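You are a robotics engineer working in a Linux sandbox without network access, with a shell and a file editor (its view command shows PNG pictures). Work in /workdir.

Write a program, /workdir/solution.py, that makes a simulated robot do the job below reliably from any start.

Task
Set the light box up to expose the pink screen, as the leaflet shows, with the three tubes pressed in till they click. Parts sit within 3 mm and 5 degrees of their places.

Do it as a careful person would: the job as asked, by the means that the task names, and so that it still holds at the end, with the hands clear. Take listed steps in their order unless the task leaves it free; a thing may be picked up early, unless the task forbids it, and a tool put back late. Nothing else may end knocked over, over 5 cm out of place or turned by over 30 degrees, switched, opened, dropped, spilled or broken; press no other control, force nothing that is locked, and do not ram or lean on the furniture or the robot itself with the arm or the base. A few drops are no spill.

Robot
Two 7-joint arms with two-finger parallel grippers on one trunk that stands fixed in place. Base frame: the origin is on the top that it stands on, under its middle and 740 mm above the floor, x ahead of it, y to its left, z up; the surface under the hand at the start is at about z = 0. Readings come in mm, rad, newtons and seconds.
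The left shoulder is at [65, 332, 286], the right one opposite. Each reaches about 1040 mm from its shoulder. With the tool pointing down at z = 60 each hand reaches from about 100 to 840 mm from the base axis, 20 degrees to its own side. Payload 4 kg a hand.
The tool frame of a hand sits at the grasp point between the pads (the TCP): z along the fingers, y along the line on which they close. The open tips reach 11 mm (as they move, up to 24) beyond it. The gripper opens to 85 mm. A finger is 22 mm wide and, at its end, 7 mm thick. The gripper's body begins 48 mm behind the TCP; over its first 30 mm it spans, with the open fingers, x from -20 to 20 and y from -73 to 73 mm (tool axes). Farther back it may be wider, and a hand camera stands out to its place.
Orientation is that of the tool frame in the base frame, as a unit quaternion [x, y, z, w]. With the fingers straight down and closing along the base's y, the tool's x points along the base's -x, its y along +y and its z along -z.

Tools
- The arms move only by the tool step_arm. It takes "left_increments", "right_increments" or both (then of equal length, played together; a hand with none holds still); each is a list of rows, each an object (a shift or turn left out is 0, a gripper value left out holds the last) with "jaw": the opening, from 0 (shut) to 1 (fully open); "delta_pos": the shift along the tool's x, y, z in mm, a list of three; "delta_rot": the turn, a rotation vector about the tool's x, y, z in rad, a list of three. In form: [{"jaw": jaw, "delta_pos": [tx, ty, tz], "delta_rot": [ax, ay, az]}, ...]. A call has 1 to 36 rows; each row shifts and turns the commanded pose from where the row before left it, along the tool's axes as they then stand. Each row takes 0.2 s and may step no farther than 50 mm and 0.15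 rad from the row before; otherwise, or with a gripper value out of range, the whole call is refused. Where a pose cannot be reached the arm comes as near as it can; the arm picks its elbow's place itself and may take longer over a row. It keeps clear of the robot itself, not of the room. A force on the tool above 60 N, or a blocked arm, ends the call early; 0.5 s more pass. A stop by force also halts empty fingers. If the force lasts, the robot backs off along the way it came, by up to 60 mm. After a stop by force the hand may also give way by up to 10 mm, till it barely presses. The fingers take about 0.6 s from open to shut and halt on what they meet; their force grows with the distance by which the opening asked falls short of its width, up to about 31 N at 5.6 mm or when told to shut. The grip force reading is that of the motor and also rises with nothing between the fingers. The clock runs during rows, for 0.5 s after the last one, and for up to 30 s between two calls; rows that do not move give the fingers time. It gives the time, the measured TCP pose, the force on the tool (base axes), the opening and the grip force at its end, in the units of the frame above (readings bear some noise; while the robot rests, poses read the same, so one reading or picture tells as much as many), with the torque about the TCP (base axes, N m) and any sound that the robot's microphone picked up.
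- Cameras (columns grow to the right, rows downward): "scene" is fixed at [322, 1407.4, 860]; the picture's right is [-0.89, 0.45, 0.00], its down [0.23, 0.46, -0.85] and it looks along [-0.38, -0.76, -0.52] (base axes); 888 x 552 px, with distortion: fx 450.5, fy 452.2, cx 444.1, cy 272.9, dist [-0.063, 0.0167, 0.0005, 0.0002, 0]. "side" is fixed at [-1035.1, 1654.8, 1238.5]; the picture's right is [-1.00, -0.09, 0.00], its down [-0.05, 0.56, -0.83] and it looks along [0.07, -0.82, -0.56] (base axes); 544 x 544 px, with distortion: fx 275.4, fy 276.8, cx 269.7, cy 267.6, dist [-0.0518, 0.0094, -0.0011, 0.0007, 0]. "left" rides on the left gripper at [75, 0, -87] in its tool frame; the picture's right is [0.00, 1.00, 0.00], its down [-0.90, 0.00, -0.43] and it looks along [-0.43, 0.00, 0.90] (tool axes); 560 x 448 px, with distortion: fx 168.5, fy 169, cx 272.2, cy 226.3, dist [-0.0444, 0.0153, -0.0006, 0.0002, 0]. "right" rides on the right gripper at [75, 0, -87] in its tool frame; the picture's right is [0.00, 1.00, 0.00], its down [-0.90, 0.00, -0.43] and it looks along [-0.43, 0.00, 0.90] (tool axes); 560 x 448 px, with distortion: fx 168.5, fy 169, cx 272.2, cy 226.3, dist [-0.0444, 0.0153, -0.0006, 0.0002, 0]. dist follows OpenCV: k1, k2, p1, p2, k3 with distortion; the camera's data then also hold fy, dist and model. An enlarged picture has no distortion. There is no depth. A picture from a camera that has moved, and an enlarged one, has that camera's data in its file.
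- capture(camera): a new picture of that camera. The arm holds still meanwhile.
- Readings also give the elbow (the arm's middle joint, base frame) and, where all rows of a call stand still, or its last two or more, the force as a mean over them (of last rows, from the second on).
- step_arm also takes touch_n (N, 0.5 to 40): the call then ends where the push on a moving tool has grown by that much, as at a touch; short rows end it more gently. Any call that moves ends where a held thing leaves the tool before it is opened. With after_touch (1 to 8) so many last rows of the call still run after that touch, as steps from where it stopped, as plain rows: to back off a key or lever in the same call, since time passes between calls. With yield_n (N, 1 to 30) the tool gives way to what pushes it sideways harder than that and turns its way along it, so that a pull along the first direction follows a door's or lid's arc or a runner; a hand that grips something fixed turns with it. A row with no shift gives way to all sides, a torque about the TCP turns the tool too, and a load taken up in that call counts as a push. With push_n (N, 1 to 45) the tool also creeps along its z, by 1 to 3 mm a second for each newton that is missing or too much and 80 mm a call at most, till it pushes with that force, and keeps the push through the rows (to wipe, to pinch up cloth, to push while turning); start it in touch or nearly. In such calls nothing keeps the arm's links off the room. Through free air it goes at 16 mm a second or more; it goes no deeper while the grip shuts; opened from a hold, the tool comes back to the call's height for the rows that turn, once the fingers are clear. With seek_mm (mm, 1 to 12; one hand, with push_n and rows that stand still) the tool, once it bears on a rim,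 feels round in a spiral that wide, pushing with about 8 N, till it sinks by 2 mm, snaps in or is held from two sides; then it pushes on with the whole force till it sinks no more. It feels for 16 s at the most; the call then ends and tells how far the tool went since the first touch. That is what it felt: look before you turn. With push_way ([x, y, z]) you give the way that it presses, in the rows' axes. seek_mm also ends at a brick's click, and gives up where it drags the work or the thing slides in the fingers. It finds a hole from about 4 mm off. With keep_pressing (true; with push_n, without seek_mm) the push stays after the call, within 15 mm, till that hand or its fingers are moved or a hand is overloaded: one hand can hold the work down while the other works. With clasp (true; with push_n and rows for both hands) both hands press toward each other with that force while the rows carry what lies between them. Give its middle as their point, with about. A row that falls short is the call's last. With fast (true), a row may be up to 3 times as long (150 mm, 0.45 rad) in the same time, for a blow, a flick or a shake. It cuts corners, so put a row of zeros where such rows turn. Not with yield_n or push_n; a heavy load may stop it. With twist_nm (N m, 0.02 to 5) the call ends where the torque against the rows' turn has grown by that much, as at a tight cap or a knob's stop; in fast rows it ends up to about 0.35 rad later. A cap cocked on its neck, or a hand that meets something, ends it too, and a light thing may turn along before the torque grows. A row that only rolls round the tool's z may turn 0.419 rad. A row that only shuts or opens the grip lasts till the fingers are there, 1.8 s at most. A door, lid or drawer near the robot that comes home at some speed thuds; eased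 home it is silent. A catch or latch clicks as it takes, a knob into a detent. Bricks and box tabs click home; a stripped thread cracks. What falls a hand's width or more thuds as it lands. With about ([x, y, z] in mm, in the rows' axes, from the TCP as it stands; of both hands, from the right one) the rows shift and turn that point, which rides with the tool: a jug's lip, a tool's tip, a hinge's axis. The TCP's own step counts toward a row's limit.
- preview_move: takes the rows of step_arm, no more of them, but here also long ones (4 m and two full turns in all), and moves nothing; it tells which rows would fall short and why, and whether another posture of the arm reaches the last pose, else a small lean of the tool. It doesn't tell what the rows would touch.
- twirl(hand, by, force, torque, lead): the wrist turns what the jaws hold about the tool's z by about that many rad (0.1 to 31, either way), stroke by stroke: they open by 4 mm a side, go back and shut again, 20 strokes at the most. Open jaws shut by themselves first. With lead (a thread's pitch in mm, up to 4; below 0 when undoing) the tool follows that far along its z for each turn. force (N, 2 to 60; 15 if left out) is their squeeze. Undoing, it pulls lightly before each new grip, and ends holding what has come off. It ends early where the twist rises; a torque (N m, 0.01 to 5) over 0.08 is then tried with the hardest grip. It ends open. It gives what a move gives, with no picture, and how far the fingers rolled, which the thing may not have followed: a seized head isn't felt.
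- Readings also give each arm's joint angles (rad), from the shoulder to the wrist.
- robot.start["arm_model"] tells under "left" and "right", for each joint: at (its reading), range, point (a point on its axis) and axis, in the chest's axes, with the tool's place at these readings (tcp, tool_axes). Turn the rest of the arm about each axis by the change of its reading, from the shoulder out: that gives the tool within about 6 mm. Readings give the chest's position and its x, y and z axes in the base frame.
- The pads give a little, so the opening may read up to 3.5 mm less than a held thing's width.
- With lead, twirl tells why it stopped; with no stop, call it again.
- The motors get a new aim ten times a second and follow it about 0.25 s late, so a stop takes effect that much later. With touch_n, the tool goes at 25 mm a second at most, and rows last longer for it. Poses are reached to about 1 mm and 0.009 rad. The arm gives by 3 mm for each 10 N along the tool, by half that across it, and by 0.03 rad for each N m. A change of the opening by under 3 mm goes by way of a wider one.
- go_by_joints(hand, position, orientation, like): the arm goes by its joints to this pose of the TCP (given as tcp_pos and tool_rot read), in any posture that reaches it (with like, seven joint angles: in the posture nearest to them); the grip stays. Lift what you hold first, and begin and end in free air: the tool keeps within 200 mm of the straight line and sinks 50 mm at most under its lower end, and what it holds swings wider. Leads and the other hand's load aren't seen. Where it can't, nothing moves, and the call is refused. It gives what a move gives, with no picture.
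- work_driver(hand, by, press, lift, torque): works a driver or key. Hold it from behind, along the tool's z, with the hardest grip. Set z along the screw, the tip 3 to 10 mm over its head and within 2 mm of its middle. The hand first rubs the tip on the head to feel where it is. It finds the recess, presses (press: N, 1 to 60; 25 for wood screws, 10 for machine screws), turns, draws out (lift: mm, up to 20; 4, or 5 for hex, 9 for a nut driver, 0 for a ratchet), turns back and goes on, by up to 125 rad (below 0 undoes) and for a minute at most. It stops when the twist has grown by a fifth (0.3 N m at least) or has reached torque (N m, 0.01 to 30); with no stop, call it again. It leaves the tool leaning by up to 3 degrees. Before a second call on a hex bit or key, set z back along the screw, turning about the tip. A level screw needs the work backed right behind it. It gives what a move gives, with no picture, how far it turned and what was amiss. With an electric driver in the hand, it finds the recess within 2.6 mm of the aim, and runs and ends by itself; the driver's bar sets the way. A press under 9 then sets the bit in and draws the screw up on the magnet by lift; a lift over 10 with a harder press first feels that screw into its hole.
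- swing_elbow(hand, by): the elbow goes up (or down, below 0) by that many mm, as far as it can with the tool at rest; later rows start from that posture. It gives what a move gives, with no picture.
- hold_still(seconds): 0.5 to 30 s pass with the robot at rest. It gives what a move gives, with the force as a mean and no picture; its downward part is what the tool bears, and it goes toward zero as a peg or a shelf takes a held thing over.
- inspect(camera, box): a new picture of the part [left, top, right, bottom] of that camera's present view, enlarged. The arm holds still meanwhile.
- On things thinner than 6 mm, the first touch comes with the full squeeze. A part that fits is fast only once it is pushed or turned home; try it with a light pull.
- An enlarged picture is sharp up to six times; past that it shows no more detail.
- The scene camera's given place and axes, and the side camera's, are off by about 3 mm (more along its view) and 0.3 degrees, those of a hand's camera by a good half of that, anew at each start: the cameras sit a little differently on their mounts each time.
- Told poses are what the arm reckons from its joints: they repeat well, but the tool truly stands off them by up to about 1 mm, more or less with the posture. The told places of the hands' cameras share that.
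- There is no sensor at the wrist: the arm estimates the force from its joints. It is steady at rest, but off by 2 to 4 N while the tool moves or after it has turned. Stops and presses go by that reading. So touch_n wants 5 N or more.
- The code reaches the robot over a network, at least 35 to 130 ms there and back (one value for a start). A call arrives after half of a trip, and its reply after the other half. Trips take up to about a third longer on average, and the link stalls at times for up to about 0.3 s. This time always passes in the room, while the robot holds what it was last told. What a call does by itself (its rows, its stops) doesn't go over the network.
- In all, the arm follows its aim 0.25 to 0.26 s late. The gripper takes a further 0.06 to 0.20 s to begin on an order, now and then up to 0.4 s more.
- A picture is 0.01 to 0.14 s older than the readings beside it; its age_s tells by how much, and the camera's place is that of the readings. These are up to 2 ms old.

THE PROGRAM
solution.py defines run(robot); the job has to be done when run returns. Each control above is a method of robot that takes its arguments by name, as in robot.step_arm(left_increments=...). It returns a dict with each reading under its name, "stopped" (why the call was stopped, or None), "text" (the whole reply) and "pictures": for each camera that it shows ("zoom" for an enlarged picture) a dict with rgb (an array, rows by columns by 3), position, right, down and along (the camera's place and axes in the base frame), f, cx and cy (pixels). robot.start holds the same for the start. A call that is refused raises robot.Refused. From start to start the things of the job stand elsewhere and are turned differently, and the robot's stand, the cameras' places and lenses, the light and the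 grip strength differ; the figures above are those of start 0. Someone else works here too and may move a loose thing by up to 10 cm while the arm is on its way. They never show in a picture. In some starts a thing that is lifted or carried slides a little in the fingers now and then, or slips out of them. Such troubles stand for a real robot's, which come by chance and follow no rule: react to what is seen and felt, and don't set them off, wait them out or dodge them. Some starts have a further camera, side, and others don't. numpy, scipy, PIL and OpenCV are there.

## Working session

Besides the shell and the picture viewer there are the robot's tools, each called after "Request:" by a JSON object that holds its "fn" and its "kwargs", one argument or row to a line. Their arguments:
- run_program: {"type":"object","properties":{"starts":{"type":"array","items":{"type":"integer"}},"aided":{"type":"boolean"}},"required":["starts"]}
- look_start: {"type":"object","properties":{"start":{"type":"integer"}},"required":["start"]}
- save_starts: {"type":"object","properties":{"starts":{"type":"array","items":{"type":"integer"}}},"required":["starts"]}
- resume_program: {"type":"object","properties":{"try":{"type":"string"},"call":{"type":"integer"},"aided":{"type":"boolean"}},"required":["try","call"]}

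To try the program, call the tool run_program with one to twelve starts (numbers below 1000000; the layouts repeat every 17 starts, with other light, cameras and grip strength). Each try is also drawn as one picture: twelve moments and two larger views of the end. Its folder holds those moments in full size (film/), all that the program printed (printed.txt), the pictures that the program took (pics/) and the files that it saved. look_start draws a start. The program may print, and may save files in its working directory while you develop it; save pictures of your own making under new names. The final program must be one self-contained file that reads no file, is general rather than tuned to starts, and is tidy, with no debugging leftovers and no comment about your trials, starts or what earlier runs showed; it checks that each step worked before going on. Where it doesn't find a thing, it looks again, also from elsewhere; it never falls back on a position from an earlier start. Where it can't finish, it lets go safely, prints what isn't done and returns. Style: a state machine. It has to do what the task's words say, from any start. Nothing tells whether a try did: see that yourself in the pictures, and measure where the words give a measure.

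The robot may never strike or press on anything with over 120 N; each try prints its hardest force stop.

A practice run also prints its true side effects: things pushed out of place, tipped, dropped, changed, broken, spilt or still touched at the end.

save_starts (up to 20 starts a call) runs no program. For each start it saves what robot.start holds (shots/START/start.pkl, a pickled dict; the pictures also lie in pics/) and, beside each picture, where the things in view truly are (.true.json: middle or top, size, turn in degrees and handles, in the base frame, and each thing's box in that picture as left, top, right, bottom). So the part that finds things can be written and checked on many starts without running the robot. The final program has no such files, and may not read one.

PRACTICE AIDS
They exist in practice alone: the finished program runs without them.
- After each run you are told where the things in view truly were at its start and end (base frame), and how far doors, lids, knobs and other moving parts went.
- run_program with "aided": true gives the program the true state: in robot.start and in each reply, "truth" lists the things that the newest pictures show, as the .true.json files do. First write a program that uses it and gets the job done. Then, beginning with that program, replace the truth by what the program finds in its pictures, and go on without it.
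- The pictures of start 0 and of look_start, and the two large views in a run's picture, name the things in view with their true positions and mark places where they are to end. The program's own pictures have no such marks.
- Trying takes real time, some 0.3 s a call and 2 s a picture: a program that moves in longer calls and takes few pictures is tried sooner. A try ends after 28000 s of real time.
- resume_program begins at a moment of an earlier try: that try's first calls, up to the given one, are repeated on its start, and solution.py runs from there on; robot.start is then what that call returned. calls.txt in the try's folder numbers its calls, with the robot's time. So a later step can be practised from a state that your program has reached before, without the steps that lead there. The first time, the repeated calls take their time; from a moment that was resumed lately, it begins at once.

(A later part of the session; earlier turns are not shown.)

```bash
cd /workdir; grep -n "" runs/033_start106/log.txt | grep -v "fit#\|search#" | sed -n 14,50p | cut -c1-200; echo ...; grep -n -B45 -A45 "does not sit right" runs/033_start106/log.txt | cut -c1-200
```

```text
23:   plan tube [ 94.3 354.3   9.1] yaw 40.1 tilt -1.2 sc 0.62 left cost 9.2 at [15.1 -0.   4. ] lean 38 open 31  [316.8  64.9  29.7]
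24:== approach tube cpu 17
25:  280.9 l step 2J [259.9, 130.2, 290.5] F[-3.8, -6.3, 1.5] w30.8 G0 q3=-0.2 q7=-0.8 e706 
26:  284.5 l go_b 0 [289.2, 446.9, 249.3] F[-2.7, -4.9, 0.8] w30.8 G0 q3=0.0 q7=-0.1 e662 
27:  286.4 l step 7 [210.1, 379.7, 125.2] F[-3.4, -5.2, 1.0] w30.8 G0 q3=0.0 q7=-0.1 e649 
28:  287.2 l step 1 [211.2, 381.2, 125.3] F[-3.1, -5.4, 1.0] w30.8 G0 q3=0.0 q7=-0.1 e649 
30:  290.7 l step 6 [138.8, 392.6, 66.5] F[-2.3, -5.3, 1.1] w30.8 G0 q3=0.1 q7=0.1 e618 
33:== grip tube cpu 20
34:  294.5 l step 1 [132.9, 387.0, 56.5] F[-1.4, -5.2, 2.0] w30.8 G0 q3=0.1 q7=0.1 e609 
35:  297.2 l step 11 T6 [117.8, 374.4, 32.2] F[-0.7, 0.8, -0.8] w30.8 G0 q3=0.1 q7=0.1 e584 
36:  298.6 l step 2J [117.8, 374.5, 32.1] F[-0.4, 0.8, -0.9] w15.1 G36 q3=0.1 q7=0.1 e584 
37:  299.3 l step 5 [117.8, 374.5, 32.2] F[-0.2, 0.8, -1.0] w15.1 G36 q3=0.1 q7=0.1 e584 
38:  301.2 l step 7 [137.1, 389.9, 62.2] F[-1.6, 1.7, -2.6] w15.1 G36 q3=0.0 q7=0.0 e614 
39:== carry tube cpu 20
42:  307.8 l step 24 [318.6, 35.6, 98.2] F[0.9, 1.6, -0.3] w15.1 G35 q3=-0.4 q7=0.1 e543 
43:  308.6 l step 1 [316.3, 35.4, 96.0] F[1.0, 0.6, 0.0] w15.1 G36 q3=-0.4 q7=0.1 e542 
44:== align tube cpu 20
48:  310.5 l step 1 [316.7, 31.3, 77.9] F[1.5, 1.1, 0.5] w15.1 G36 q3=-0.4 q7=0.1 e524 
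52:  312.5 l step 1 [315.9, 30.0, 77.3] F[1.5, 1.3, 0.6] w15.1 G36 q3=-0.4 q7=0.1 e526 
53:== seat tube cpu 20
54:  315.4 l step 11 T14 [316.9, 33.7, 54.8] F[0.7, 1.9, 0.6] w15.1 G36 q3=-0.4 q7=0.1 e511 TOUCH heard: snap
57:   misfit [1.8 0.5 2.4]
58:== release tube cpu 20
59:  318.1 l step 2J [316.8, 33.5, 54.5] F[-0.3, -0.4, -0.9] w24.0 G0 q3=-0.4 q7=0.1 e510  heard: pop
60:== press tube cpu 20
61:  319.3 l step 2J [316.8, 33.5, 54.5] F[-0.3, -0.7, -0.9] w15.1 G35 q3=-0.4 q7=0.1 e510 
62:  320.4 l step 3 [317.0, 33.8, 54.5] F[-1.9, 6.0, 11.1] w15.1 G36 q3=-0.4 q7=0.1 e509  heard: snap
63:  321.2 l step 1 [317.0, 33.8, 54.6] F[-0.6, 4.5, 0.0] w15.1 G36 q3=-0.4 q7=0.1 e510 
64:== release tube cpu 20
65:  322.9 l step 2J [317.0, 34.0, 54.6] F[-0.4, -0.5, -1.0] w24.0 G0 q3=-0.4 q7=0.1 e510 
66:== check tube cpu 20
67:  324.3 l step 4 [315.7, 15.7, 73.8] F[-1.1, 0.1, -0.1] w24.0 G0 q3=-0.4 q7=0.1 e515 
68:  325.2 l step 2 [315.1, -13.3, 110.1] F[-0.2, 0.6, -1.3] w24.0 G0 q3=-0.5 q7=0.1 e519 
69:  326.6 l step 2J [315.2, -13.2, 109.8] F[-0.1, 0.2, -1.2] w84.8 G0 q3=-0.4 q7=0.1 e519 
72:   misfit [1.8 1.  2.1]
73:== choose tube cpu 20
74:   plan film glass [443.3 368.    8.6] yaw -90.4 tilt 0.2 sc 0.83 left cost 0.0 at [104.8  74.5   4.6] lean 0 open 52.8  [361.2  66.   51.6]
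...
284-   search#100 ring v71-72:  [  73.7 -249.6    0.1] yaw -0.0 tilt 0.2 sc 0.76
285-   search#101 ring v70-72:  [  73.8 -249.1    0.2] yaw -0.0 tilt 0.1 sc 0.75
286-== grip ring cpu 39
287-  565.0 r step 1 [83.0, -214.5, 52.1] F[0.5, -1.4, 1.5] w58.1 G0 q3=-0.1 q7=-0.1 e582 
288-  567.8 r step 11 T6 [77.2, -236.6, 29.3] F[-0.7, 0.8, -0.2] w58.1 G0 q3=-0.1 q7=-0.1 e562 
289-  569.1 r step 2J [77.3, -236.5, 29.4] F[-0.8, -0.1, -0.1] w40.8 G36 q3=-0.1 q7=-0.1 e562 
290-  570.7 r step 5 [77.3, -236.4, 58.6] F[-0.4, 0.0, -2.4] w40.8 G36 q3=-0.1 q7=-0.1 e591 
291-== carry ring cpu 39
292-   fit#102 held v[73] ring [  74.  -249.2   28.8] yaw -0.0 tilt 0.0 sc 0.69 d [-0.1 -0.3 -0.3] [ 0.1 -0.   0. ]
293-   fit#103 held v[73] ring [  73.9 -249.6   28.7] yaw -0.0 tilt 0.0 sc 0.69 d [-0.2 -0.7 -0.4] [ 0.2 -0.  -0. ]
294-  579.4 r step 34 [369.4, 19.2, 176.5] F[-1.5, 1.8, -3.0] w40.8 G36 q3=0.2 q7=-0.7 e607 
295-== align ring cpu 39
296-   fit#104 held v[74] ring [360.8  28.6 147.4] yaw -120.5 tilt 0.0 sc 0.74 d [-0. -0. -0.] [-0.1  0.1 -0. ]
297-   fit#105 held v[74] ring [360.8  28.6 147.4] yaw -120.5 tilt 0.0 sc 0.74 d [-0. -0. -0.] [-0.2  0.1 -0. ]
298-   fit#106 measure_base v[74] pad [360.8  66.7  57.3] yaw 89.5 tilt 0.3 sc 0.70 d [-0.3 -0.2 -0.3] [-0.1  0.1 -0.1]
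299-  581.2 r step 1 [370.0, 20.0, 160.1] F[-0.8, 1.5, -2.2] w40.8 G36 q3=0.2 q7=-0.7 e599 
300-   fit#107 held v[75, 76] ring [361.   29.  130.9] yaw -120.5 tilt 0.0 sc 0.84 d [ 0.  -0.   0.1] [0. 0. 0.]
301-   fit#108 held v[75, 76] ring [361.   29.  130.9] yaw -120.5 tilt 0.0 sc 0.84 d [ 0.  -0.   0.1] [0. 0. 0.]
302-   fit#109 measure_base v[75, 76] pad [360.7  66.6  57.5] yaw 89.6 tilt 0.3 sc 0.68 d [-0.1  0.2  0.2] [0.  0.1 0.1]
303-  583.3 r step 1 [370.2, 19.5, 160.3] F[-1.3, 1.6, -2.6] w40.8 G36 q3=0.2 q7=-0.7 e600 
304-== seat ring cpu 40
305-  587.4 r step 17 T7 [370.1, 19.2, 115.6] F[1.1, 0.7, -2.5] w40.8 G36 q3=0.2 q7=-0.6 e577 TOUCH
306-   fit#110 held v[77] ring [360.9  28.8  86.3] yaw -120.6 tilt 0.0 sc 0.71 d [-0.  -0.1 -0. ] [-0.1  0.  -0. ]
307-   fit#111 held v[77] ring [360.9  28.8  86.3] yaw -120.6 tilt 0.0 sc 0.71 d [-0.  -0.1 -0. ] [-0.2  0.  -0. ]
308-   misfit [0.7 0.8 0. ]
309-== centre ring cpu 40
310-   fit#112 held v[78, 79] ring [360.1  29.4  85.8] yaw -121.2 tilt 0.0 sc 0.61 d [-0.1 -1.  -0.5] [0.2 0.  0. ]
311-   fit#113 held v[78, 79] ring [359.2  30.3  85.5] yaw -121.2 tilt 0.0 sc 0.64 d [-0.5 -2.3 -0.8] [0.1 0.  0. ]
312-   fit#114 centre v[78, 79] film glass [360.7  65.6  51.5] yaw -90.1 tilt 0.2 sc 0.75 d [0.8 0.1 0.3] [-0.1 -0.1  0.1]
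313-  591.0 r step 3 [370.3, 17.8, 115.6] F[0.4, 1.6, -1.8] w40.8 G36 q3=0.2 q7=-0.6 e577 
314-   fit#115 held v[80, 81] ring [357.7  28.8  81. ] yaw -127.2 tilt 0.0 sc 0.56 d [ 0.6 -2.7 -4.7] [0.9 0.  0. ]
315-   fit#116 held v[80, 81] ring [356.5  28.8  80.8] yaw -127.2 tilt 0.0 sc 0.51 d [ 1.1 -3.9 -4.9] [ 1.2 -0.1  0. ]
316-   fit#117 centre v[80, 81] film glass [360.8  65.7  51.5] yaw -90.0 tilt 0.1 sc 0.74 d [0.7 0.2 0.3] [-0.1 -0.   0.2]
317-  593.5 r step 3 [372.1, 16.9, 115.5] F[-0.7, 1.6, -0.7] w40.8 G36 q3=0.2 q7=-0.6 e576 
318-   fit#118 held v[82, 83] ring [14173.  -6606.5    46.1] yaw 155.8 tilt 0.0 sc 0.00 d [-2226.  25994.   -572.7] [ 0.1 -0.   0. ]
319-   fit#119 held v[82, 83] ring [-16003.1   7877.    -882.7] yaw 155.8 tilt 0.0 sc 0.01 d [  2648.1 -30806.3   -531. ] [ 0.9 -0.2  0. ]
320-   fit#120 centre v[82, 83] film glass [360.5  65.7  51. ] yaw -90.1 tilt 0.4 sc 0.74 d [ 0.7 -0.1 -0.2] [-0.2 -0.3  0.1]
321-== release ring cpu 40
322-  596.1 r step 2J [372.3, 16.7, 115.5] F[0.5, -0.5, -0.3] w51.3 G0 q3=0.2 q7=-0.6 e576 
323-== check ring cpu 40
324-  597.5 r step 4 [384.4, 4.1, 132.7] F[1.3, 1.8, 0.1] w51.3 G0 q3=0.2 q7=-0.6 e582 
325-  598.4 r step 2 [406.9, -19.4, 165.8] F[1.3, -0.5, -0.6] w51.3 G0 q3=0.2 q7=-0.7 e591 
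326-  599.8 r step 2J [406.6, -18.5, 165.3] F[1.7, -0.3, -0.1] w85.3 G0 q3=0.2 q7=-0.7 e591 
327-   fit#121 measure_base v[84, 85] pad [362.2  64.5  57.6] yaw 90.4 tilt 0.1 sc 0.63 d [-2.1 -1.6  0.1] [ 0.2 -0.2  0.8]
328-   fit#122 check v[84, 85] ring [358.7  24.5  80.7] yaw -126.7 tilt 0.0 sc 0.32 d [ 2.3  1.  -0.2] [ 4.3  5.1 -0. ]
329:!! TROUBLE the ring does not sit right
330-== recover ring cpu 40
331-  603.4 r step 4 [418.7, -30.8, 182.3] F[0.2, 0.7, -0.3] w85.3 G0 q3=0.3 q7=-0.7 e594 
332-  604.4 r step 2 [441.2, -54.2, 214.8] F[-0.4, 0.7, -0.4] w85.3 G0 q3=0.3 q7=-0.7 e598 
333-== survey ring cpu 40
334-  605.3 r step 2 [465.9, -80.1, 249.7] F[0.4, 0.7, -0.6] w85.3 G0 q3=0.3 q7=-0.7 e598 
335-  610.8 r go_b 0 [290.1, -80.3, 290.1] F[1.3, -1.6, -2.0] w85.3 G0 q3=0.0 q7=-2.4 e704 
336-  614.5 r go_b 0 [289.6, -280.0, 289.2] F[1.3, 0.3, -0.8] w85.3 G0 q3=0.0 q7=-1.8 e702 
337-  618.6 r go_b 0 [289.8, -480.2, 289.7] F[0.5, -0.4, -0.6] w85.3 G0 q3=0.1 q7=-1.0 e706 
338-  623.8 r go_b 0 [200.2, -190.0, 290.1] F[1.4, -1.6, 0.3] w85.3 G0 q3=-0.0 q7=-0.8 e694 
339-  632.1 r go_b 0 [80.4, -545.0, 340.1] F[1.3, -1.3, -0.5] w85.3 G0 q3=0.1 q7=1.5 e696 
340-  643.9 l go_b 0 [290.1, 79.7, 290.3] F[0.1, 0.3, -0.7] w84.8 G0 q3=-0.1 q7=-2.4 e704 
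341-  647.5 l go_b 0 [290.1, 280.3, 290.1] F[0.4, -0.5, -0.1] w84.8 G0 q3=0.0 q7=-1.8 e702 
342-  651.6 l go_b 0 [289.8, 480.1, 289.9] F[0.0, 0.0, 0.7] w84.8 G0 q3=0.1 q7=-1.0 e706 
343-  656.8 l go_b 0 [199.6, 189.7, 290.0] F[-0.7, -0.7, 0.4] w84.8 G0 q3=-0.0 q7=-0.8 e694 
344-   search#123 pad v86-93:  [362.3  65.9  56.3] yaw 90.5 tilt 0.8 sc 0.61
345-   search#124 leaflet v86-93:  [650.5  69.1   0. ] yaw -89.9 tilt 0.0 sc 0.60
346-   search#125 ring v86-93: 
347-   search#126 ring v86-93:  [363.7  26.7  85.1] yaw 151.0 tilt 0.5 sc 0.59 |  [ 69.3 773.1  22.8] yaw 0.8 tilt 95.4 sc 0.26 |  [280.9  53.4  98.5] yaw -0.3 tilt 83.6 sc 0.26
348-   search#127 tube board v86-93:  [378.  369.6  -0.3] yaw -90.3 tilt 0.0 sc 0.64 |  [ 370.8 -210.7   -0.1] yaw -91.8 tilt 0.0 sc 0.40
349-   search#128 pad board v86-93:  [ 370.9 -206.5   -0.1] yaw -91.8 tilt 0.0 sc 0.59 |  [378.1 375.   -0.4] yaw -90.4 tilt 0.0 sc 0.44
350-   BELIEF [([364.0, 27.0, 99.0], 151, 1, 0.59)]
351-== choose ring cpu 69
352-   plan ring [363.7  26.7  85.1] yaw 151.0 tilt 0.5 sc 0.59 left cost 0.0 at [0.  0.  4.2] lean 0 open 58  [362.7  27.5  83.8]
353-== approach ring cpu 69
354-  686.9 l step 2J [199.8, 189.7, 289.9] F[-0.6, -1.2, 0.2] w58.1 G0 q3=-0.0 q7=-0.8 e694 
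355-  689.2 l go_b 0 [336.4, -23.6, 249.3] F[-1.2, -1.3, -0.1] w58.1 G0 q3=-0.0 q7=-0.4 e676 
356-  690.0 l step 1 [336.1, -21.6, 233.7] F[-0.2, -1.7, 0.6] w58.1 G0 q3=-0.0 q7=-0.4 e674 
357-   search#129 ring v94-94:  [363.6  26.8  86. ] yaw 151.0 tilt 0.7 sc 0.59
358-  693.2 l step 6 [363.0, 26.8, 158.6] F[-0.9, -1.3, -0.2] w58.1 G0 q3=-0.0 q7=-0.3 e664 
359-   search#130 ring v95-96:  [363.1  26.5  86.3] yaw 151.0 tilt 0.4 sc 0.59
360-   search#131 ring v94-96:  [363.4  26.4  87. ] yaw 151.0 tilt 0.5 sc 0.58
361-== grip ring cpu 70
362-  696.2 l step 1 [364.0, 26.2, 147.1] F[-0.6, -0.8, 0.7] w58.1 G0 q3=-0.0 q7=-0.3 e660 
363-  698.9 l step 11 T6 [363.9, 27.1, 114.8] F[-0.1, -0.2, 0.2] w58.1 G0 q3=-0.0 q7=-0.3 e649 
364-  700.1 l step 2J [364.4, 26.1, 115.0] F[-0.8, -0.3, -0.4] w42.1 G35 q3=-0.0 q7=-0.3 e649 
365-  701.6 l step 5 [364.5, 26.1, 145.4] F[-0.1, -1.0, -2.7] w42.1 G36 q3=-0.0 q7=-0.3 e659 
366-== carry ring cpu 70
367-   fit#132 held v[97] ring [363.5  26.8 116.3] yaw 151.0 tilt 0.2 sc 0.75 d [-0.1 -0.1 -0.7] [-0.   0.4 -0. ]
368-   fit#133 held v[97] ring [363.3  26.9 115.9] yaw 151.0 tilt 0.1 sc 0.76 d [ 0.2 -0.1 -1.1] [-0.   0.4 -0. ]
369-  705.8 l step 12 [364.0, 26.4, 175.4] F[1.7, 1.5, -3.8] w42.1 G35 q3=-0.3 q7=0.6 e664 
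370-  706.5 l step 1 [362.7, 26.3, 174.4] F[1.2, 1.4, -3.7] w42.1 G36 q3=-0.3 q7=0.6 e664 
371-== align ring cpu 70
372-   fit#134 held v[98] ring [362.7  27.7 145.6] yaw 90.3 tilt 0.9 sc 0.81 d [ 0.2 -0.  -0.2] [ 0.  -0.1 -0. ]
373-   fit#135 held v[98] ring [362.7  27.8 145.5] yaw 90.3 tilt 0.9 sc 0.81 d [ 0.3 -0.  -0.3] [ 0.  -0.2 -0. ]
374-   fit#136 measure_base v[98] pad [362.4  65.5  57.3] yaw 90.5 tilt 0.8 sc 0.66 d [-0.4 -0.1  1. ] [ 0.  0. -0.]
```

```bash
cd /workdir; python dev/show.py 033_106 110 112:79 115:81 122:85; cat src/p3_vision.py
```

```text
(482, 528, 3)


# ---------------------------------------------------------------- pictures

NOMINAL_MOUNT = make_pose(np.array([[0, 1, 0], [-0.9025, 0, -0.4307], [-0.4307, 0, 0.9025]]).T, (75.1, 0, -87.5))
RAY_STEPS = np.array([1.5, 3, 5, 8, 11, 15, 19, 24, 30, 37, 45, 54, 64, 75, 87, 100])


def ramp(values, low, high):
    return np.clip((values - low) / (high - low), 0, 1)


def sample(image, pixels):
    """The image's values at pixel positions of any array shape."""
    flat = pixels.reshape(len(pixels), -1, 2).astype(np.float32)
    values = cv2.remap(image, flat, None, cv2.INTER_LINEAR, borderMode=cv2.BORDER_REPLICATE)
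    return values.reshape(pixels.shape[:-1] + image.shape[2:])


class View:
    """A hand camera's picture, with the camera's pose and what the gripper hides."""
    MASK_SCALE, MASK_MIDDLE = 170, 320

    def __init__(self, picture, tool, mount, opening=None):
        self.pose = tool @ mount
        self.eye = self.pose[:3, 3]
        self.rgb = picture["rgb"]
        self.tones = 16 * np.sqrt(self.rgb.astype(np.float32))
        self.focus = np.array([picture["f"], picture.get("fy", picture["f"])])
        self.middle = np.array([picture["cx"], picture["cy"]])
        self.dist = np.zeros(5) if picture.get("dist") is None else picture["dist"]
        self.hidden = np.zeros((2 * self.MASK_MIDDLE,) * 2, np.uint8)
        if opening is not None:
            self.hide(tool, gripper_blocks(opening))

    def hide(self, pose, blocks):
        """Takes the blocks at that pose out of what the picture shows."""
        covered = np.zeros_like(self.hidden)
        for block in blocks:
            cells = self.MASK_MIDDLE + self.MASK_SCALE * self.slopes(apply(pose, list(itertools.product(*block))))
            cv2.fillConvexPoly(covered, cv2.convexHull(np.rint(cells).astype(np.int32)), 1)
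        self.hidden = self.hidden | cv2.dilate(covered, np.ones((5, 5), np.uint8))

    def without(self, things):
        view = copy.copy(self)
        for thing in things:
            view.hide(thing.pose, thing.shape.blocks or [thing.shape.bounds])
        return view

    def slopes(self, points):
        local = apply(inverse(self.pose), points)
        return np.clip(local[..., :2] / np.maximum(local[..., 2:], 1.0), -5, 5)

    def pixels(self, points):
        x, y = np.moveaxis(self.slopes(points), -1, 0)
        k1, k2, p1, p2, k3 = self.dist
        r2 = x * x + y * y
        bend = 1 + r2 * (k1 + r2 * (k2 + r2 * k3))
        bent = np.stack([x * bend + 2 * p1 * x * y + p2 * (r2 + 2 * x * x),
                         y * bend + 2 * p2 * x * y + p1 * (r2 + 2 * y * y)], -1)
        return self.middle + self.focus * bent

    def shows(self, points, things=()):
        """Which points lie in the picture and behind neither the gripper nor these things."""
        pixels = self.pixels(points)
        shown = ((pixels > 3) & (pixels < np.array(self.rgb.shape[1::-1]) - 4)).all(-1)
        cells = (self.MASK_MIDDLE + self.MASK_SCALE * self.slopes(points)).astype(int).clip(0, len(self.hidden) - 1)
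        shown &= self.hidden[cells[..., 1], cells[..., 0]] == 0
        for thing in things:
            if shown.any():
                rays = points[shown, None] + unit(self.eye - points[shown])[:, None] * RAY_STEPS[:, None]
                gaps = thing.distance(rays.reshape(-1, 3), opaque_only=True)
                shown[shown] = gaps.reshape(len(rays), -1).min(1) > -0.2
        return shown

    @cached_property
    def colours(self):
        """For each named colour, how much each pixel has of it, judged against the table's wood."""
        logs = np.log(cv2.GaussianBlur(self.rgb.astype(np.float32), (0, 0), 0.7) + 4)
        tints = np.dstack([logs[..., 0] - logs[..., 1], logs[..., 2] - logs[..., 1], logs.mean(2)])
        wood = tints[(abs(tints[..., 0] - 0.2) < 0.15) & (abs(tints[..., 1] + 0.33) < 0.15)]
        wood = np.median(wood[wood[:, 2] >= np.median(wood[:, 2])], 0) if len(wood) > 500 else (0.19, -0.33, 4.95)
        red, blue, light = np.moveaxis((tints - wood).astype(np.float32), 2, 0)
        neutral = ramp(blue, 0.08, 0.18) * ramp(blue, 0.55, 0.45) * ramp(red, 0.05, -0.04) * ramp(red, -0.35, -0.28)
        return {"grey": neutral,
                "paper": neutral * ramp(light, -0.35, -0.1),
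                "purple": ramp(blue, 0.45, 0.65) * ramp(red, 0.32, 0.24) * ramp(red, -0.2, -0.1),
                "pink": ramp(blue, 0.3, 0.45) * ramp(red, 0.12, 0.28),
                "wood": ramp(abs(blue + 0.03), 0.2, 0.12) * ramp(abs(red - 0.03), 0.15, 0.1) * ramp(light, -0.6, -0.3),
                "brown": ramp(red - blue - light / 3, 0.1, 0.22) * ramp(red, 0.3, 0.2) * ramp(red, 0.0, 0.04),
                "dim": 0.2 + 0.8 * ramp(light, -0.2, -0.8),
                "dark": ramp(light, -0.7, -1.2),
                "light": ramp(light, -0.2, 0.0)}


# ---------------------------------------------------------------- fitting shapes to pictures

def edge_matches(view, thing, others, reach, keep=4):
    """The steps in the picture within reach (mm) of each of the thing's visible edge points.

    Gives, a row for each: the point, the way across its edge, the steps' offsets that way,
    their strengths, and the width of a pixel there.
    """
    eye = apply(inverse(thing.pose), view.eye)
    edges = thing.shape.edges_from(eye)
    across = np.cross(edges[:, 1], unit(edges[:, 0] - eye))
    usable = (np.linalg.norm(across, axis=1) > 0.3) & view.shows(apply(thing.pose, edges[:, 0]), [thing, *others])
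    if not usable.any():
        return np.empty((0, 3)), np.empty((0, 3)), np.empty((0, keep)), np.empty((0, keep)), np.empty(0)
    points, tangents, darker = np.moveaxis(edges[usable], 1, 0)
    across = unit(across[usable])
    pixels, ahead, aside = (view.pixels(apply(thing.pose, points + 0.1 * way)) for way in (0, tangents, across))
    along = unit(ahead - pixels)
    normal = along[:, ::-1] * (1, -1)
    scale = ((aside - pixels) * normal).sum(1) / 0.1
    normal, scale = normal * np.sign(scale)[:, None], np.abs(scale)
    span = int(np.clip(reach * np.median(scale), 3, 45)) + 3
    steps = np.arange(-span, span + 0.1, 0.5)
    strips = (pixels[:, None, None] + normal[:, None, None] * steps[:, None, None]
              + along[:, None, None] * np.array([-1.5, 0, 1.5])[:, None])
    slope = 2 * gaussian_filter1d(sample(view.tones, strips).mean(2), 1.5, axis=1, order=1)
    brightening = slope.mean(2)
    size = np.sqrt(brightening ** 2 + 4 * ((slope - brightening[..., None]) ** 2).mean(2))
    size *= brightening * np.sign((darker * across).sum(1))[:, None] <= 0
    before, at, after = size[:, 3:-5], size[:, 4:-4], size[:, 5:-3]
    peaks = np.where((at > before) & (at >= after), at, 0)
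    offsets = steps[4:-4] + 0.25 * (before - after) / np.minimum(before - 2 * at + after, -1e-6)
    best = np.argsort(-peaks, 1)[:, :keep]
    peaks, offsets = (np.take_along_axis(values, best, 1) for values in (peaks, offsets))
    return points, across, offsets.clip(-span, span) / scale[:, None], peaks ** 2 / (peaks ** 2 + 4.0 ** 2), 1 / scale


def fit(thing, views, spread, others=(), slack=0.2, pivot=np.eye(4)):
    """The thing at the pose near its own at which its edges lie best on those in the views.

    spread holds the expected errors of the pose (3 in mm, 3 in degrees) along and about the axes
    of pivot, a frame given in the thing's own; slack (mm) is how far the views may disagree.
    The score is the share of edge points found.
    """
    spread = np.r_[spread[:3], np.radians(spread[3:])] + 1e-4
    lever = np.abs(apply(inverse(pivot), thing.shape.edges[:, 0])).max()
    reach = 2 * np.hypot(spread[:3].max(), 0.7 * lever * spread[3:].max())
    pose, score = thing.pose, 0.0
    for reach, tries in ((reach, 40), (reach / 3, 8), (0, 1)):
        found = [edge_matches(view, Thing(thing.shape, pose), others, reach + 2 * slack) for view in views]
        points, across, offsets, strength, pixel = (np.concatenate(parts) for parts in zip(*found))
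        if len(points) < 15:
            return Thing(thing.shape, thing.pose, 0.0)
        across = across @ pivot[:3, :3]
        motion = np.hstack([across, np.cross(apply(inverse(pivot), points), across)])
        now, first = pose @ pivot, thing.pose @ pivot
        drift = np.r_[apply(inverse(now), first[:3, 3]), rotation_between(now, first)]
        changes = np.random.default_rng(0).normal(size=(tries, 6)) * spread * (1 if tries > 8 else 0.3)
        changes[0] = 0
        noise = np.hypot(0.5 * pixel, slack)
        for blur in reach / 5 * 0.7 ** np.arange(10):
            width = np.hypot(noise, blur)
            misses = offsets - (changes @ motion.T)[..., None]
            likely = strength * np.exp(-0.5 * (misses / width[:, None]) ** 2)
            weights = 0.25 * likely / (likely.sum(2, keepdims=True) + 0.15) / noise[:, None] ** 2
            normal = (motion.T * weights.sum(2)[:, None]) @ motion + np.diag(spread ** -2)
            pull = (weights * offsets).sum(2) @ motion + drift / spread ** 2
            changes = np.linalg.solve(normal, pull[..., None])[..., 0]
        merit = 0.25 * np.log(likely.max(2) + 0.15).sum(1) - 0.5 * (((changes - drift) / spread) ** 2).sum(1)
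        best = merit.argmax()
        pose = now @ shift(*changes[best, :3]) @ turn(changes[best, 3:], 1.0) @ inverse(pivot)
        score = likely[best].max(1).mean()
    return Thing(thing.shape, pose, score)


def colour_match(thing, views, others=()):
    """How well the thing's spots have their colours in the views (0 to 1)."""
    shares = []
    for colour, points, wanted in thing.shape.spots:
        points = apply(thing.pose, points)
        values = [sample(view.colours[colour], view.pixels(points[shown])) for view in views
                  for shown in [view.shows(points, [thing, *others])] if shown.any()]
        share = np.concatenate(values).mean() if values else 0.3
        shares.append(0.1 + 0.9 * (share if wanted else 1 - share))
    return float(np.exp(np.log(shares).mean()))


def calibrate_mount(pictures):
    """Where a camera sits on its hand, from the outline of the open gripper in its pictures."""
    views = [View(picture, np.eye(4), NOMINAL_MOUNT) for picture in pictures]
    fingers = fit(Thing(FINGERS, np.eye(4)), views, (1.5, 1.5, 2.2, 0.15, 0.15, 0.15), slack=0.08)
    return inverse(fingers.pose) @ NOMINAL_MOUNT if fingers.score > 0.3 else NOMINAL_MOUNT


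# ---------------------------------------------------------------- searching

CELL = 2.5
TABLE_AREA = ((-60, 760), (-720, 820))


def features(view, points, colours):
    """What the view shows at a grid of points: the edges' doubled directions, and these colours."""
    pixels = view.pixels(points)
    tones = cv2.GaussianBlur(sample(view.tones, pixels), (0, 0), 0.6)
    dx, dy = np.gradient(tones, axis=(0, 1))
    doubled = np.dstack([(dx * dx - dy * dy).mean(2), (2 * dx * dy).mean(2)])
    doubled /= np.linalg.norm(doubled, axis=2, keepdims=True) + 6.0 ** 2
    return np.dstack([doubled] + [sample(view.colours[name], pixels) for name in colours])


def plan_view(views, points, colours):
    """The views' features at a level grid of points, merged into one map."""
    layers, total = 0, 1e-4
    for view in views:
        weight = (view.shows(points) * unit(view.eye - points)[..., 2].clip(0) ** 6)[..., None]
        layers, total = layers + weight * features(view, points, colours), total + weight
    return cv2.GaussianBlur((layers / total).astype(np.float32), (0, 0), 0.8)


def stencil(shape, yaw):
    """What plan_view holds around the shape when it lies at that yaw."""
    edges = shape.edges_from(1000 * Z)
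    edges = edges[(abs(edges[:, 0, 2] - shape.top) < 11.5) & (abs(edges[:, 1, 2]) < 0.5)]
    angles = 2 * (np.arctan2(edges[:, 1, 1], edges[:, 1, 0]) + yaw)
    marks = [(edges[:, 0], 0, -np.cos(angles) / len(edges)), (edges[:, 0], 1, -np.sin(angles) / len(edges))]
    marks += [(points, 2 + shape.colours.index(colour), (2 if wanted else -2) / len(points) / len(shape.spots))
              for colour, points, wanted in shape.spots]
    half = int(max(np.hypot(*points[:, :2].T).max() for points, _, _ in marks) / CELL) + 2
    cells = np.zeros((2 + len(shape.colours), 2 * half + 1, 2 * half + 1), np.float32)
    for points, layer, weights in marks:
        rows, columns = np.rint(half + apply(turn(Z, yaw), points)[:, :2] / CELL).astype(int).T
        np.add.at(cells[layer], (rows, columns), weights)
    return cells


def likely_poses(shape, views, area, level, count, taken=()):
    """The best few poses of the shape, lying flat with its origin at that level.

    Places that the shape covers at the poses taken, or at those already chosen, count less.
    """
    def covered(pose):
        return (np.abs(apply(inverse(pose), points)[..., :2]) < shape.bounds[:2, 1] + 8).all(-1)

    xs, ys = (np.arange(low, high, CELL) for low, high in area)
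    points = np.stack(np.meshgrid(xs, ys, [level], indexing="ij"), -1)[:, :, 0]
    layers = np.moveaxis(plan_view(views, points + shape.top * Z, shape.colours), 2, 0).copy()
    match = np.array([sum(cv2.filter2D(layer, -1, cells, borderType=cv2.BORDER_CONSTANT)
                          for layer, cells in zip(layers, stencil(shape, yaw))) for yaw in shape.turns])
    best, poses = match.max(0), []
    for pose in taken:
        best[covered(pose)] *= 0.4
    for _ in range(count):
        row, column = np.unravel_index(best.argmax(), best.shape)
        poses.append(shift(*points[row, column]) @ turn(Z, shape.turns[match[:, row, column].argmax()]))
        best[covered(poses[-1])] *= 0.75
        cv2.circle(best, (int(column), int(row)), 6 if shape in (TUBE, RING, LYING_RING) else 12, -1.0, -1)
    return poses


def outline(thing):
    return apply(thing.pose, thing.shape.edges[:, 0])


def best_views(thing, views, others, count=3):
    """The views that show the thing most fully and from nearest."""
    points = outline(thing)[::3]
    worth = [view.shows(points, others).mean() / np.linalg.norm(view.eye - thing.position) ** 2 for view in views]
    return [views[i] for i in np.argsort(worth)[::-1][:count] if worth[i] > 0]


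def confirm(thing, views, spread, others=()):
    """The thing fitted to the best of the views and scored by its edges and colours."""
    views = best_views(thing, views, others)
    if not views:
        return Thing(thing.shape, thing.pose, 0.0)
    fits = []
    for leeway in (1, 0.3):           # a wide fit may catch on a neighbour's edges, as the colours then show
        fitted = fit(thing, views, np.multiply(spread, leeway), others, slack=0.6 if len(views) > 1 else 0.25)
        shown = min(max(view.shows(points, others).mean() for view in views)
                    for points in (outline(fitted), apply(fitted.pose, thing.shape.spots[0][1])))
        match = colour_match(fitted, views, others)
        above_table = ramp(apply(fitted.pose, thing.shape.skin)[:, 2].min(), -20, -6)
        fits.append(Thing(thing.shape, fitted.pose, fitted.score * match * ramp(shown, 0, 0.4) * above_table))
        if match > 0.8:
            break
    return max(fits, key=lambda fitted: fitted.score)
```

View /tmp/show.png

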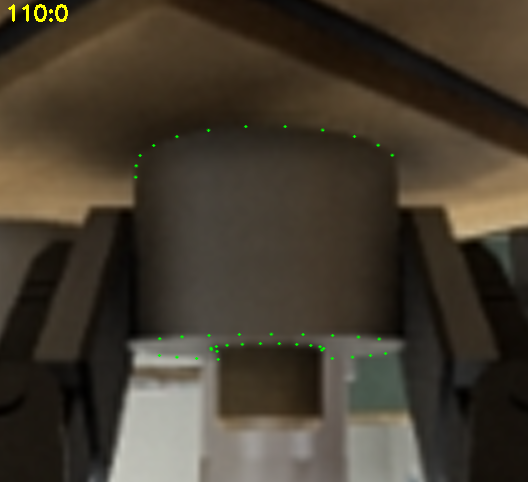

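```bash
cd /workdir; cat dev/show.py; python dev/show.py 033_106 112:1 115:1 122:0,1 v81; grep -n "def ring\|RING =" -A22 src/p2_shapes.py | head -90
```

```text
"""show.py RUNDIR fitidx... -> /tmp/show.png  (guess red, result green)"""
import sys; sys.path.insert(0,'/workdir/dev')
from lib import *
SH={s.name:s for s in (BOX,TUBE,GLASS,SCREEN,PAD,RING,TUBE_BOARD,PAD_BOARD,LEAFLET,STAND)}; SH['tube board']=TUBE_BOARD; SH['pad board']=PAD_BOARD
def rundir(a): return sorted(glob.glob(f'/workdir/runs/{a}*'))[0]+'/' if '_' not in a else f'/workdir/runs/{a.replace("_","_start")}/'
def loadview(d,i):
    p,tool,mount,op=pickle.load(open(d+f'v{i:03d}.pkl','rb')); p['rgb']=cv2.imdecode(p['rgb'],1); return View(p,tool,mount,op)
def loadfit(d,k):
    n,g,r,vs,sp,ot=pickle.load(open(d+'fits.pkl','rb'))[k]
    return Thing(SH[n],g),Thing(SH[n],r),[loadview(d,i) for i in vs],sp,[Thing(SH[a],b) for a,b in ot]
if __name__=='__main__':
    d=rundir(sys.argv[1]); ims=[]
    for k in sys.argv[2:]:
        if k[0]=='v':
            v=loadview(d,int(k[1:])); im=v.rgb[:,:,::-1]; s=700/im.shape[1]; im=cv2.resize(im,None,fx=s,fy=s); cv2.putText(im,k,(5,20),0,0.7,(0,255,255),2); ims.append(im); continue
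        only=None
        if ':' in k: k,only=k.split(':'); only=[int(x) for x in only.split(',')]
        g,r,vs,sp,ot=loadfit(d,int(k))
        for j,v in enumerate(vs):
            if only is not None and j not in only and j-len(vs) not in only: continue
            px=v.pixels(apply(r.pose,r.shape.skin)); H,W=v.rgb.shape[:2]
            lo=(px.min(0)-25).clip(0,(W-40,H-40)); hi=np.minimum(np.maximum(px.max(0)+25,lo+40),(W,H))
            s=min(700/(hi[0]-lo[0]),560/(hi[1]-lo[1]),5)
            im=draw(v,[r],ot,scale=s)[int(lo[1]*s):int(hi[1]*s),int(lo[0]*s):int(hi[0]*s)].copy()
            cv2.putText(im,f'{k}:{j}',(5,20),0,0.7,(0,255,255),2); ims.append(im)
    cols=2 if len(ims)>1 else 1
    h=max(i.shape[0] for i in ims); w=max(i.shape[1] for i in ims)
    out=np.zeros((h*((len(ims)+cols-1)//cols),w*cols,3),np.uint8)
    for n,i in enumerate(ims): out[n//cols*h:n//cols*h+i.shape[0],n%cols*w:n%cols*w+i.shape[1]]=i
    cv2.imwrite('/tmp/show.png',out); print(out.shape)
(1680, 1400, 3)
230:def ring_weight():
231-    shape = Shape("ring", 28)
232-    shape.rod((0, 0, 14), Z, 21, 28)
233-    shape.circle((0, 0, 28), Z, 21, 32)
234-    shape.circle((0, 0, 28), Z, 8.6, 20, dark_inside=1)
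235-    shape.circle((0, 0, 0), Z, 21, 24)
236-    shape.circle((0, 0, 0), Z, 8.6, 12, dark_inside=1)
237-    face = mirrored([(14, 4, 28), (10.5, 10.5, 28), (4, 14, 28)])
238-    shape.spot("grey", face)
239-    shape.spot("dark", mirrored([(2.5, 2.5, 28)]))
240-    shape.spot("dark", face, wanted=False)
241-    return shape
242-
243-
244-def lying_ring():
245-    """A ring on its side, with its frame like a tube's. Its flat faces then mirror the table."""
246-    shape = Shape("lying ring", 10, HALF_TURN)
247-    shape.rod((0, 0, 0), X, 21, 28)
248-    for side in (1, -1):
249-        shape.circle((side * 14, 0, 0), X, 21, 24)
250-        shape.circle((side * 14, 0, 0), X, 8.6, 12, dark_inside=1)
251-    for y, z in ((4, 21), (14, 16)):
252-        shape.spot("grey", mirrored([(x, y, z) for x in (3, 7, 11)]))
--
316:BOX, TUBE, GLASS, SCREEN, PAD, RING = (light_box(), lamp_tube(), film_glass(), pink_screen(),
317-                                       pressure_pad(), ring_weight())
318-TUBE_BOARD = board((130, 155), [(x, y) for x in (-60, 60) for y in (-51.5, -93.5, -135.5)])
319-PAD_BOARD = board((125, 155))
320-LEAFLET, PINS, FINGERS, STAND = leaflet(), pins(), open_fingers(), robot_stand()
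321:UPTURNED_PAD, LYING_RING = upturned_pad(), lying_ring()
322:AS_RING = turn(Y, np.pi / 2) @ shift(z=-14)       # a ring's own frame in that of a lying ring
323-FLIP = shift(z=RING.top) @ turn(X, np.pi)         # swaps a ring's faces
324-
325-
326-class Thing:
327-    """A shape at a pose, with how well the pictures bore that out (0 to 1)."""
328-
329-    def __init__(self, shape, pose, score=1.0):
330-        self.shape, self.pose, self.score = shape, pose, score
331-
332-    @property
333-    def position(self):
334-        return self.pose[:3, 3]
335-
336-    def distance(self, points, opaque_only=False):
337-        return self.shape.distance(apply(inverse(self.pose), points), opaque_only)
338-
339-
340-def finger_reach(opening):
341-    """How far the fingertips stand beyond the TCP."""
342-    return 24.3 - 57.15 + np.sqrt(57.15 ** 2 - (opening / 2 - 5.5) ** 2)
343-
344-
```

View /tmp/show.png

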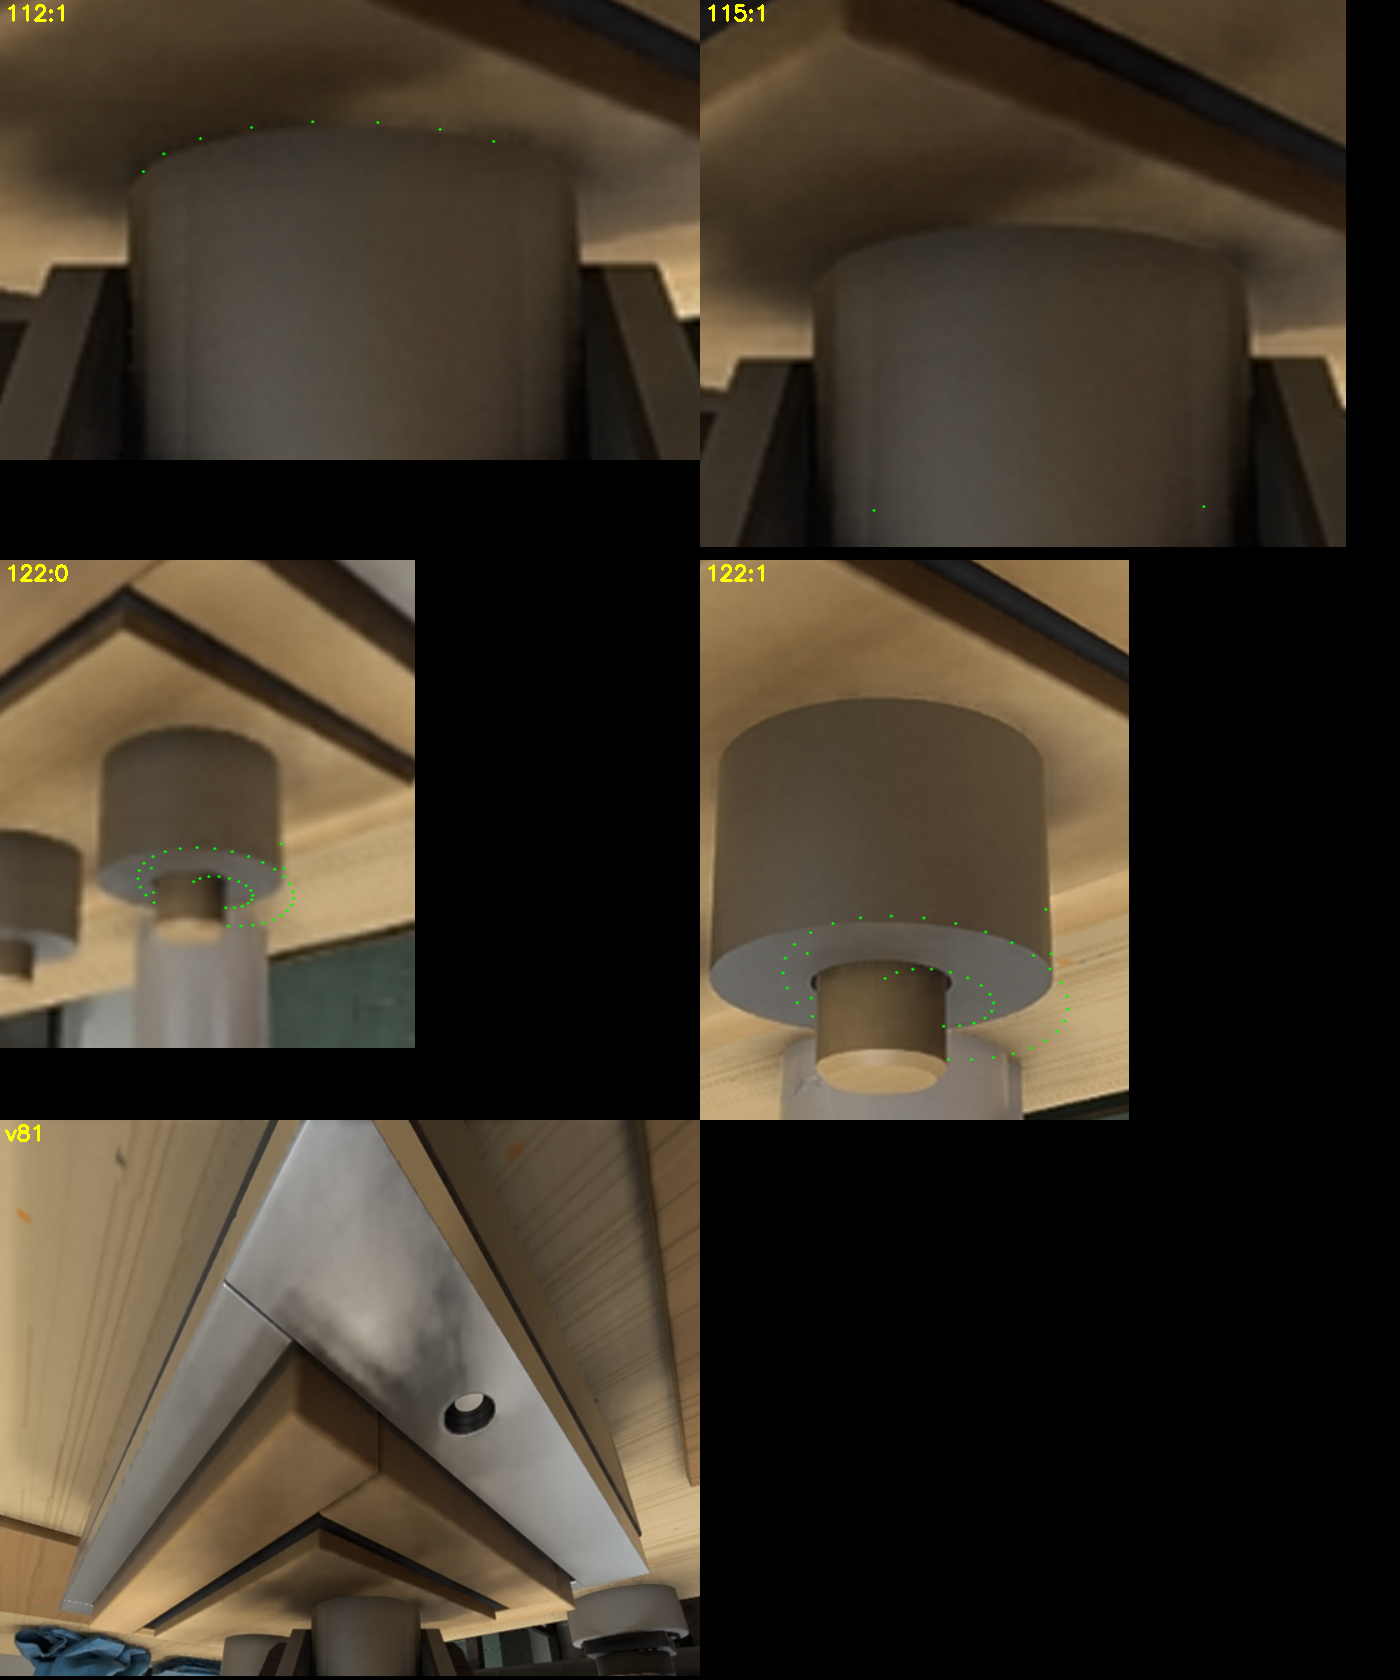

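```bash
cd /workdir; cat src/p1_geometry.py; python - <<'E'
import pickle,glob,numpy as np
for d in sorted(glob.glob('runs/03[23]_*')+glob.glob('runs/02[56]_*')):
    try: F=pickle.load(open(d+'/fits.pkl','rb'))
    except Exception as e: continue
    worst={}
    for n,g,r,vs,sp,ot in F:
        for nn,p in [(n,r)]+ot:
            e=np.abs(p[:3,:3].T@p[:3,:3]-np.eye(3)).max(); worst[nn]=max(worst.get(nn,0),e)
    print(d,{k:f'{v:.0e}' for k,v in worst.items() if v>1e-12})
E
```

```text
"""Sets up the light box: tubes, film glass, pink screen, pressure pad and ring weights.

Lengths are in mm, angles in rad unless a name says degrees, poses are 4 x 4 matrices
in the robot's base frame. A part's own frame lies in the middle of its underside with
x along its length; a tube's lies in its centre.
"""
import copy
import itertools
import re
from collections import namedtuple
from functools import cached_property, lru_cache, partial

import cv2
import numpy as np
from scipy.ndimage import gaussian_filter1d
from scipy.spatial.transform import Rotation

X, Y, Z = np.eye(3)
SIDES = {"left": 1, "right": -1}
HANDS = tuple(SIDES)


class Trouble(Exception):
    """A step did not go as planned."""


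# ---------------------------------------------------------------- poses

def make_pose(rotation=np.eye(3), position=(0, 0, 0)):
    pose = np.eye(4)
    pose[:3, :3], pose[:3, 3] = rotation, position
    return pose


def shift(x=0.0, y=0.0, z=0.0):
    return make_pose(position=(x, y, z))


def turn(axis, angle):
    return make_pose(cv2.Rodrigues(np.asarray(axis, float) * angle)[0])


def inverse(pose):
    return make_pose(pose[:3, :3].T, -pose[:3, :3].T @ pose[:3, 3])


def apply(pose, points):
    return np.asarray(points, float) @ pose[:3, :3].T + pose[:3, 3]


def unit(vectors):
    return vectors / np.maximum(np.linalg.norm(vectors, axis=-1, keepdims=True), 1e-9)


def yaw_of(pose):
    return np.arctan2(pose[1, 0], pose[0, 0])


def tilt_of(pose):
    return np.arccos(np.clip(pose[2, 2], -1, 1))


def rotation_between(a, b):
    """The rotation vector from a to b, in a's axes."""
    return Rotation.from_matrix(a[:3, :3].T @ b[:3, :3]).as_rotvec()


def gap_between(a, b):
    """How far two poses differ: (mm, rad)."""
    return np.linalg.norm(a[:3, 3] - b[:3, 3]), np.linalg.norm(rotation_between(a, b))


def blend(a, b, share):
    pose = a @ turn(rotation_between(a, b), share)
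    pose[:3, 3] = a[:3, 3] + share * (b[:3, 3] - a[:3, 3])
    return pose


def pointing_down(x, y, z, yaw):
    """The tool upright, with its camera on the side opposite to the direction yaw."""
    return shift(x, y, z) @ turn(Z, yaw) @ turn(Y, np.pi)
runs/025_start17 {'light box': '7e-09', 'film glass': '7e-09', 'screen': '7e-09', 'pad': '7e-09', 'tube': '7e-09', 'ring': '6e-09', 'pins': '1e-11'}
runs/025_start18 {'light box': '4e-08', 'film glass': '4e-08', 'screen': '4e-08', 'pad': '4e-08', 'tube': '4e-08', 'ring': '3e-08', 'pins': '5e-11'}
runs/025_start20 {'light box': '8e-08', 'film glass': '7e-08', 'screen': '7e-08', 'pad': '7e-08', 'tube': '5e-07', 'ring': '7e-08', 'pins': '3e-09'}
runs/025_start21 {'light box': '4e-08', 'film glass': '4e-08', 'screen': '4e-08', 'pad': '2e-08', 'tube': '4e-08', 'ring': '2e-08', 'pins': '3e-11'}
runs/025_start22 {'light box': '4e-08', 'film glass': '4e-08', 'screen': '4e-08', 'pad': '4e-08', 'tube': '4e-08', 'ring': '4e-08', 'pins': '1e-11'}
runs/025_start24 {'light box': '3e-09', 'film glass': '3e-09', 'screen': '3e-09', 'pad': '4e-09', 'tube': '3e-09', 'ring': '4e-09', 'pins': '1e-11'}
runs/025_start27 {'light box': '1e-08', 'film glass': '1e-08', 'screen': '1e-08', 'pad': '1e-08', 'tube': '1e-08', 'ring': '1e-08', 'pins': '2e-10'}
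runs/025_start30 {'light box': '2e-08', 'film glass': '2e-08', 'screen': '2e-08', 'pad': '2e-08', 'tube': '2e-08', 'ring': '2e-08', 'pins': '2e-11'}
runs/026_start19 {'light box': '1e-08', 'film glass': '1e-08', 'screen': '1e-08', 'pad': '1e-08', 'tube': '1e-08', 'ring': '1e-08', 'pins': '2e-11'}
runs/026_start23 {'light box': '3e-09', 'film glass': '3e-09', 'screen': '3e-09', 'pad': '4e-09', 'tube': '3e-09', 'ring': '4e-09', 'pins': '4e-11'}
runs/026_start25 {'light box': '2e-08', 'tube': '2e-08'}
runs/026_start26 {'light box': '6e-09', 'film glass': '6e-09', 'screen': '6e-09', 'pad': '5e-09', 'tube': '9e-09', 'ring': '5e-09', 'pins': '3e-10'}
runs/026_start28 {'light box': '4e-06', 'film glass': '4e-06', 'screen': '4e-06', 'pad': '4e-06', 'tube': '4e-06', 'ring': '4e-06', 'pins': '3e-11'}
runs/026_start29 {'light box': '9e-08', 'film glass': '9e-08', 'screen': '9e-08', 'pad': '9e-08', 'tube': '9e-08', 'ring': '9e-08', 'pins': '1e-10'}
runs/026_start31 {'light box': '5e-08', 'film glass': '5e-08', 'screen': '5e-08', 'pad': '5e-08', 'tube': '5e-08', 'ring': '5e-08', 'pins': '5e-11'}
runs/026_start32 {'light box': '1e-07', 'film glass': '1e-07', 'screen': '1e-07', 'pad': '5e-08', 'tube': '1e-07', 'ring': '5e-08', 'pins': '4e-11'}
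runs/026_start33 {'light box': '2e-08', 'film glass': '2e-08', 'screen': '2e-08', 'pad': '2e-08', 'tube': '2e-08', 'ring': '2e-08', 'pins': '8e-12'}
runs/032_start106 {'light box': '4e-08', 'film glass': '2e-08', 'screen': '2e-08', 'pad': '2e-08', 'tube': '4e-08', 'ring': '2e-08', 'pins': '2e-08'}
runs/032_start124 {'light box': '7e-08', 'film glass': '7e-08', 'screen': '7e-08', 'pad': '6e-08', 'tube': '7e-08', 'ring': '6e-08', 'pins': '4e-11'}
runs/032_start142 {'light box': '9e-09', 'film glass': '9e-09', 'screen': '9e-09', 'pad': '8e-09', 'tube': '9e-09', 'ring': '8e-09', 'pins': '5e-12'}
runs/032_start160 {'light box': '7e-09', 'film glass': '7e-09', 'screen': '7e-09', 'pad': '7e-09', 'tube': '7e-09', 'ring': '6e-09', 'pins': '2e-11'}
runs/032_start178 {'light box': '3e-06', 'film glass': '3e-06', 'screen': '8e-09', 'pad': '8e-09', 'tube': '3e-06', 'ring': '8e-09', 'pins': '3e-11'}
runs/032_start34 {'light box': '4e-07', 'film glass': '4e-07', 'screen': '4e-07', 'pad': '4e-07', 'tube': '4e-07', 'ring': '4e-07', 'pins': '2e-11'}
runs/032_start52 {'light box': '4e-08', 'film glass': '4e-08', 'screen': '4e-08', 'pad': '4e-08', 'tube': '4e-08', 'ring': '4e-08', 'pins': '6e-11'}
runs/032_start70 {'light box': '4e-08', 'film glass': '4e-08', 'screen': '4e-08', 'pad': '4e-08', 'tube': '4e-08', 'ring': '3e-08', 'pins': '5e-10'}
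runs/032_start88 {'light box': '4e-08', 'film glass': '4e-08', 'screen': '4e-08', 'pad': '4e-08', 'tube': '4e-08', 'ring': '4e-08', 'pins': '2e-11'}
runs/033_start106 {'light box': '1e-03', 'tube': '2e-03', 'leaflet': '3e-06', 'film glass': '6e-07', 'screen': '6e-06', 'pad': '6e-07', 'ring': '2e+03', 'pins': '1e-03'}
```

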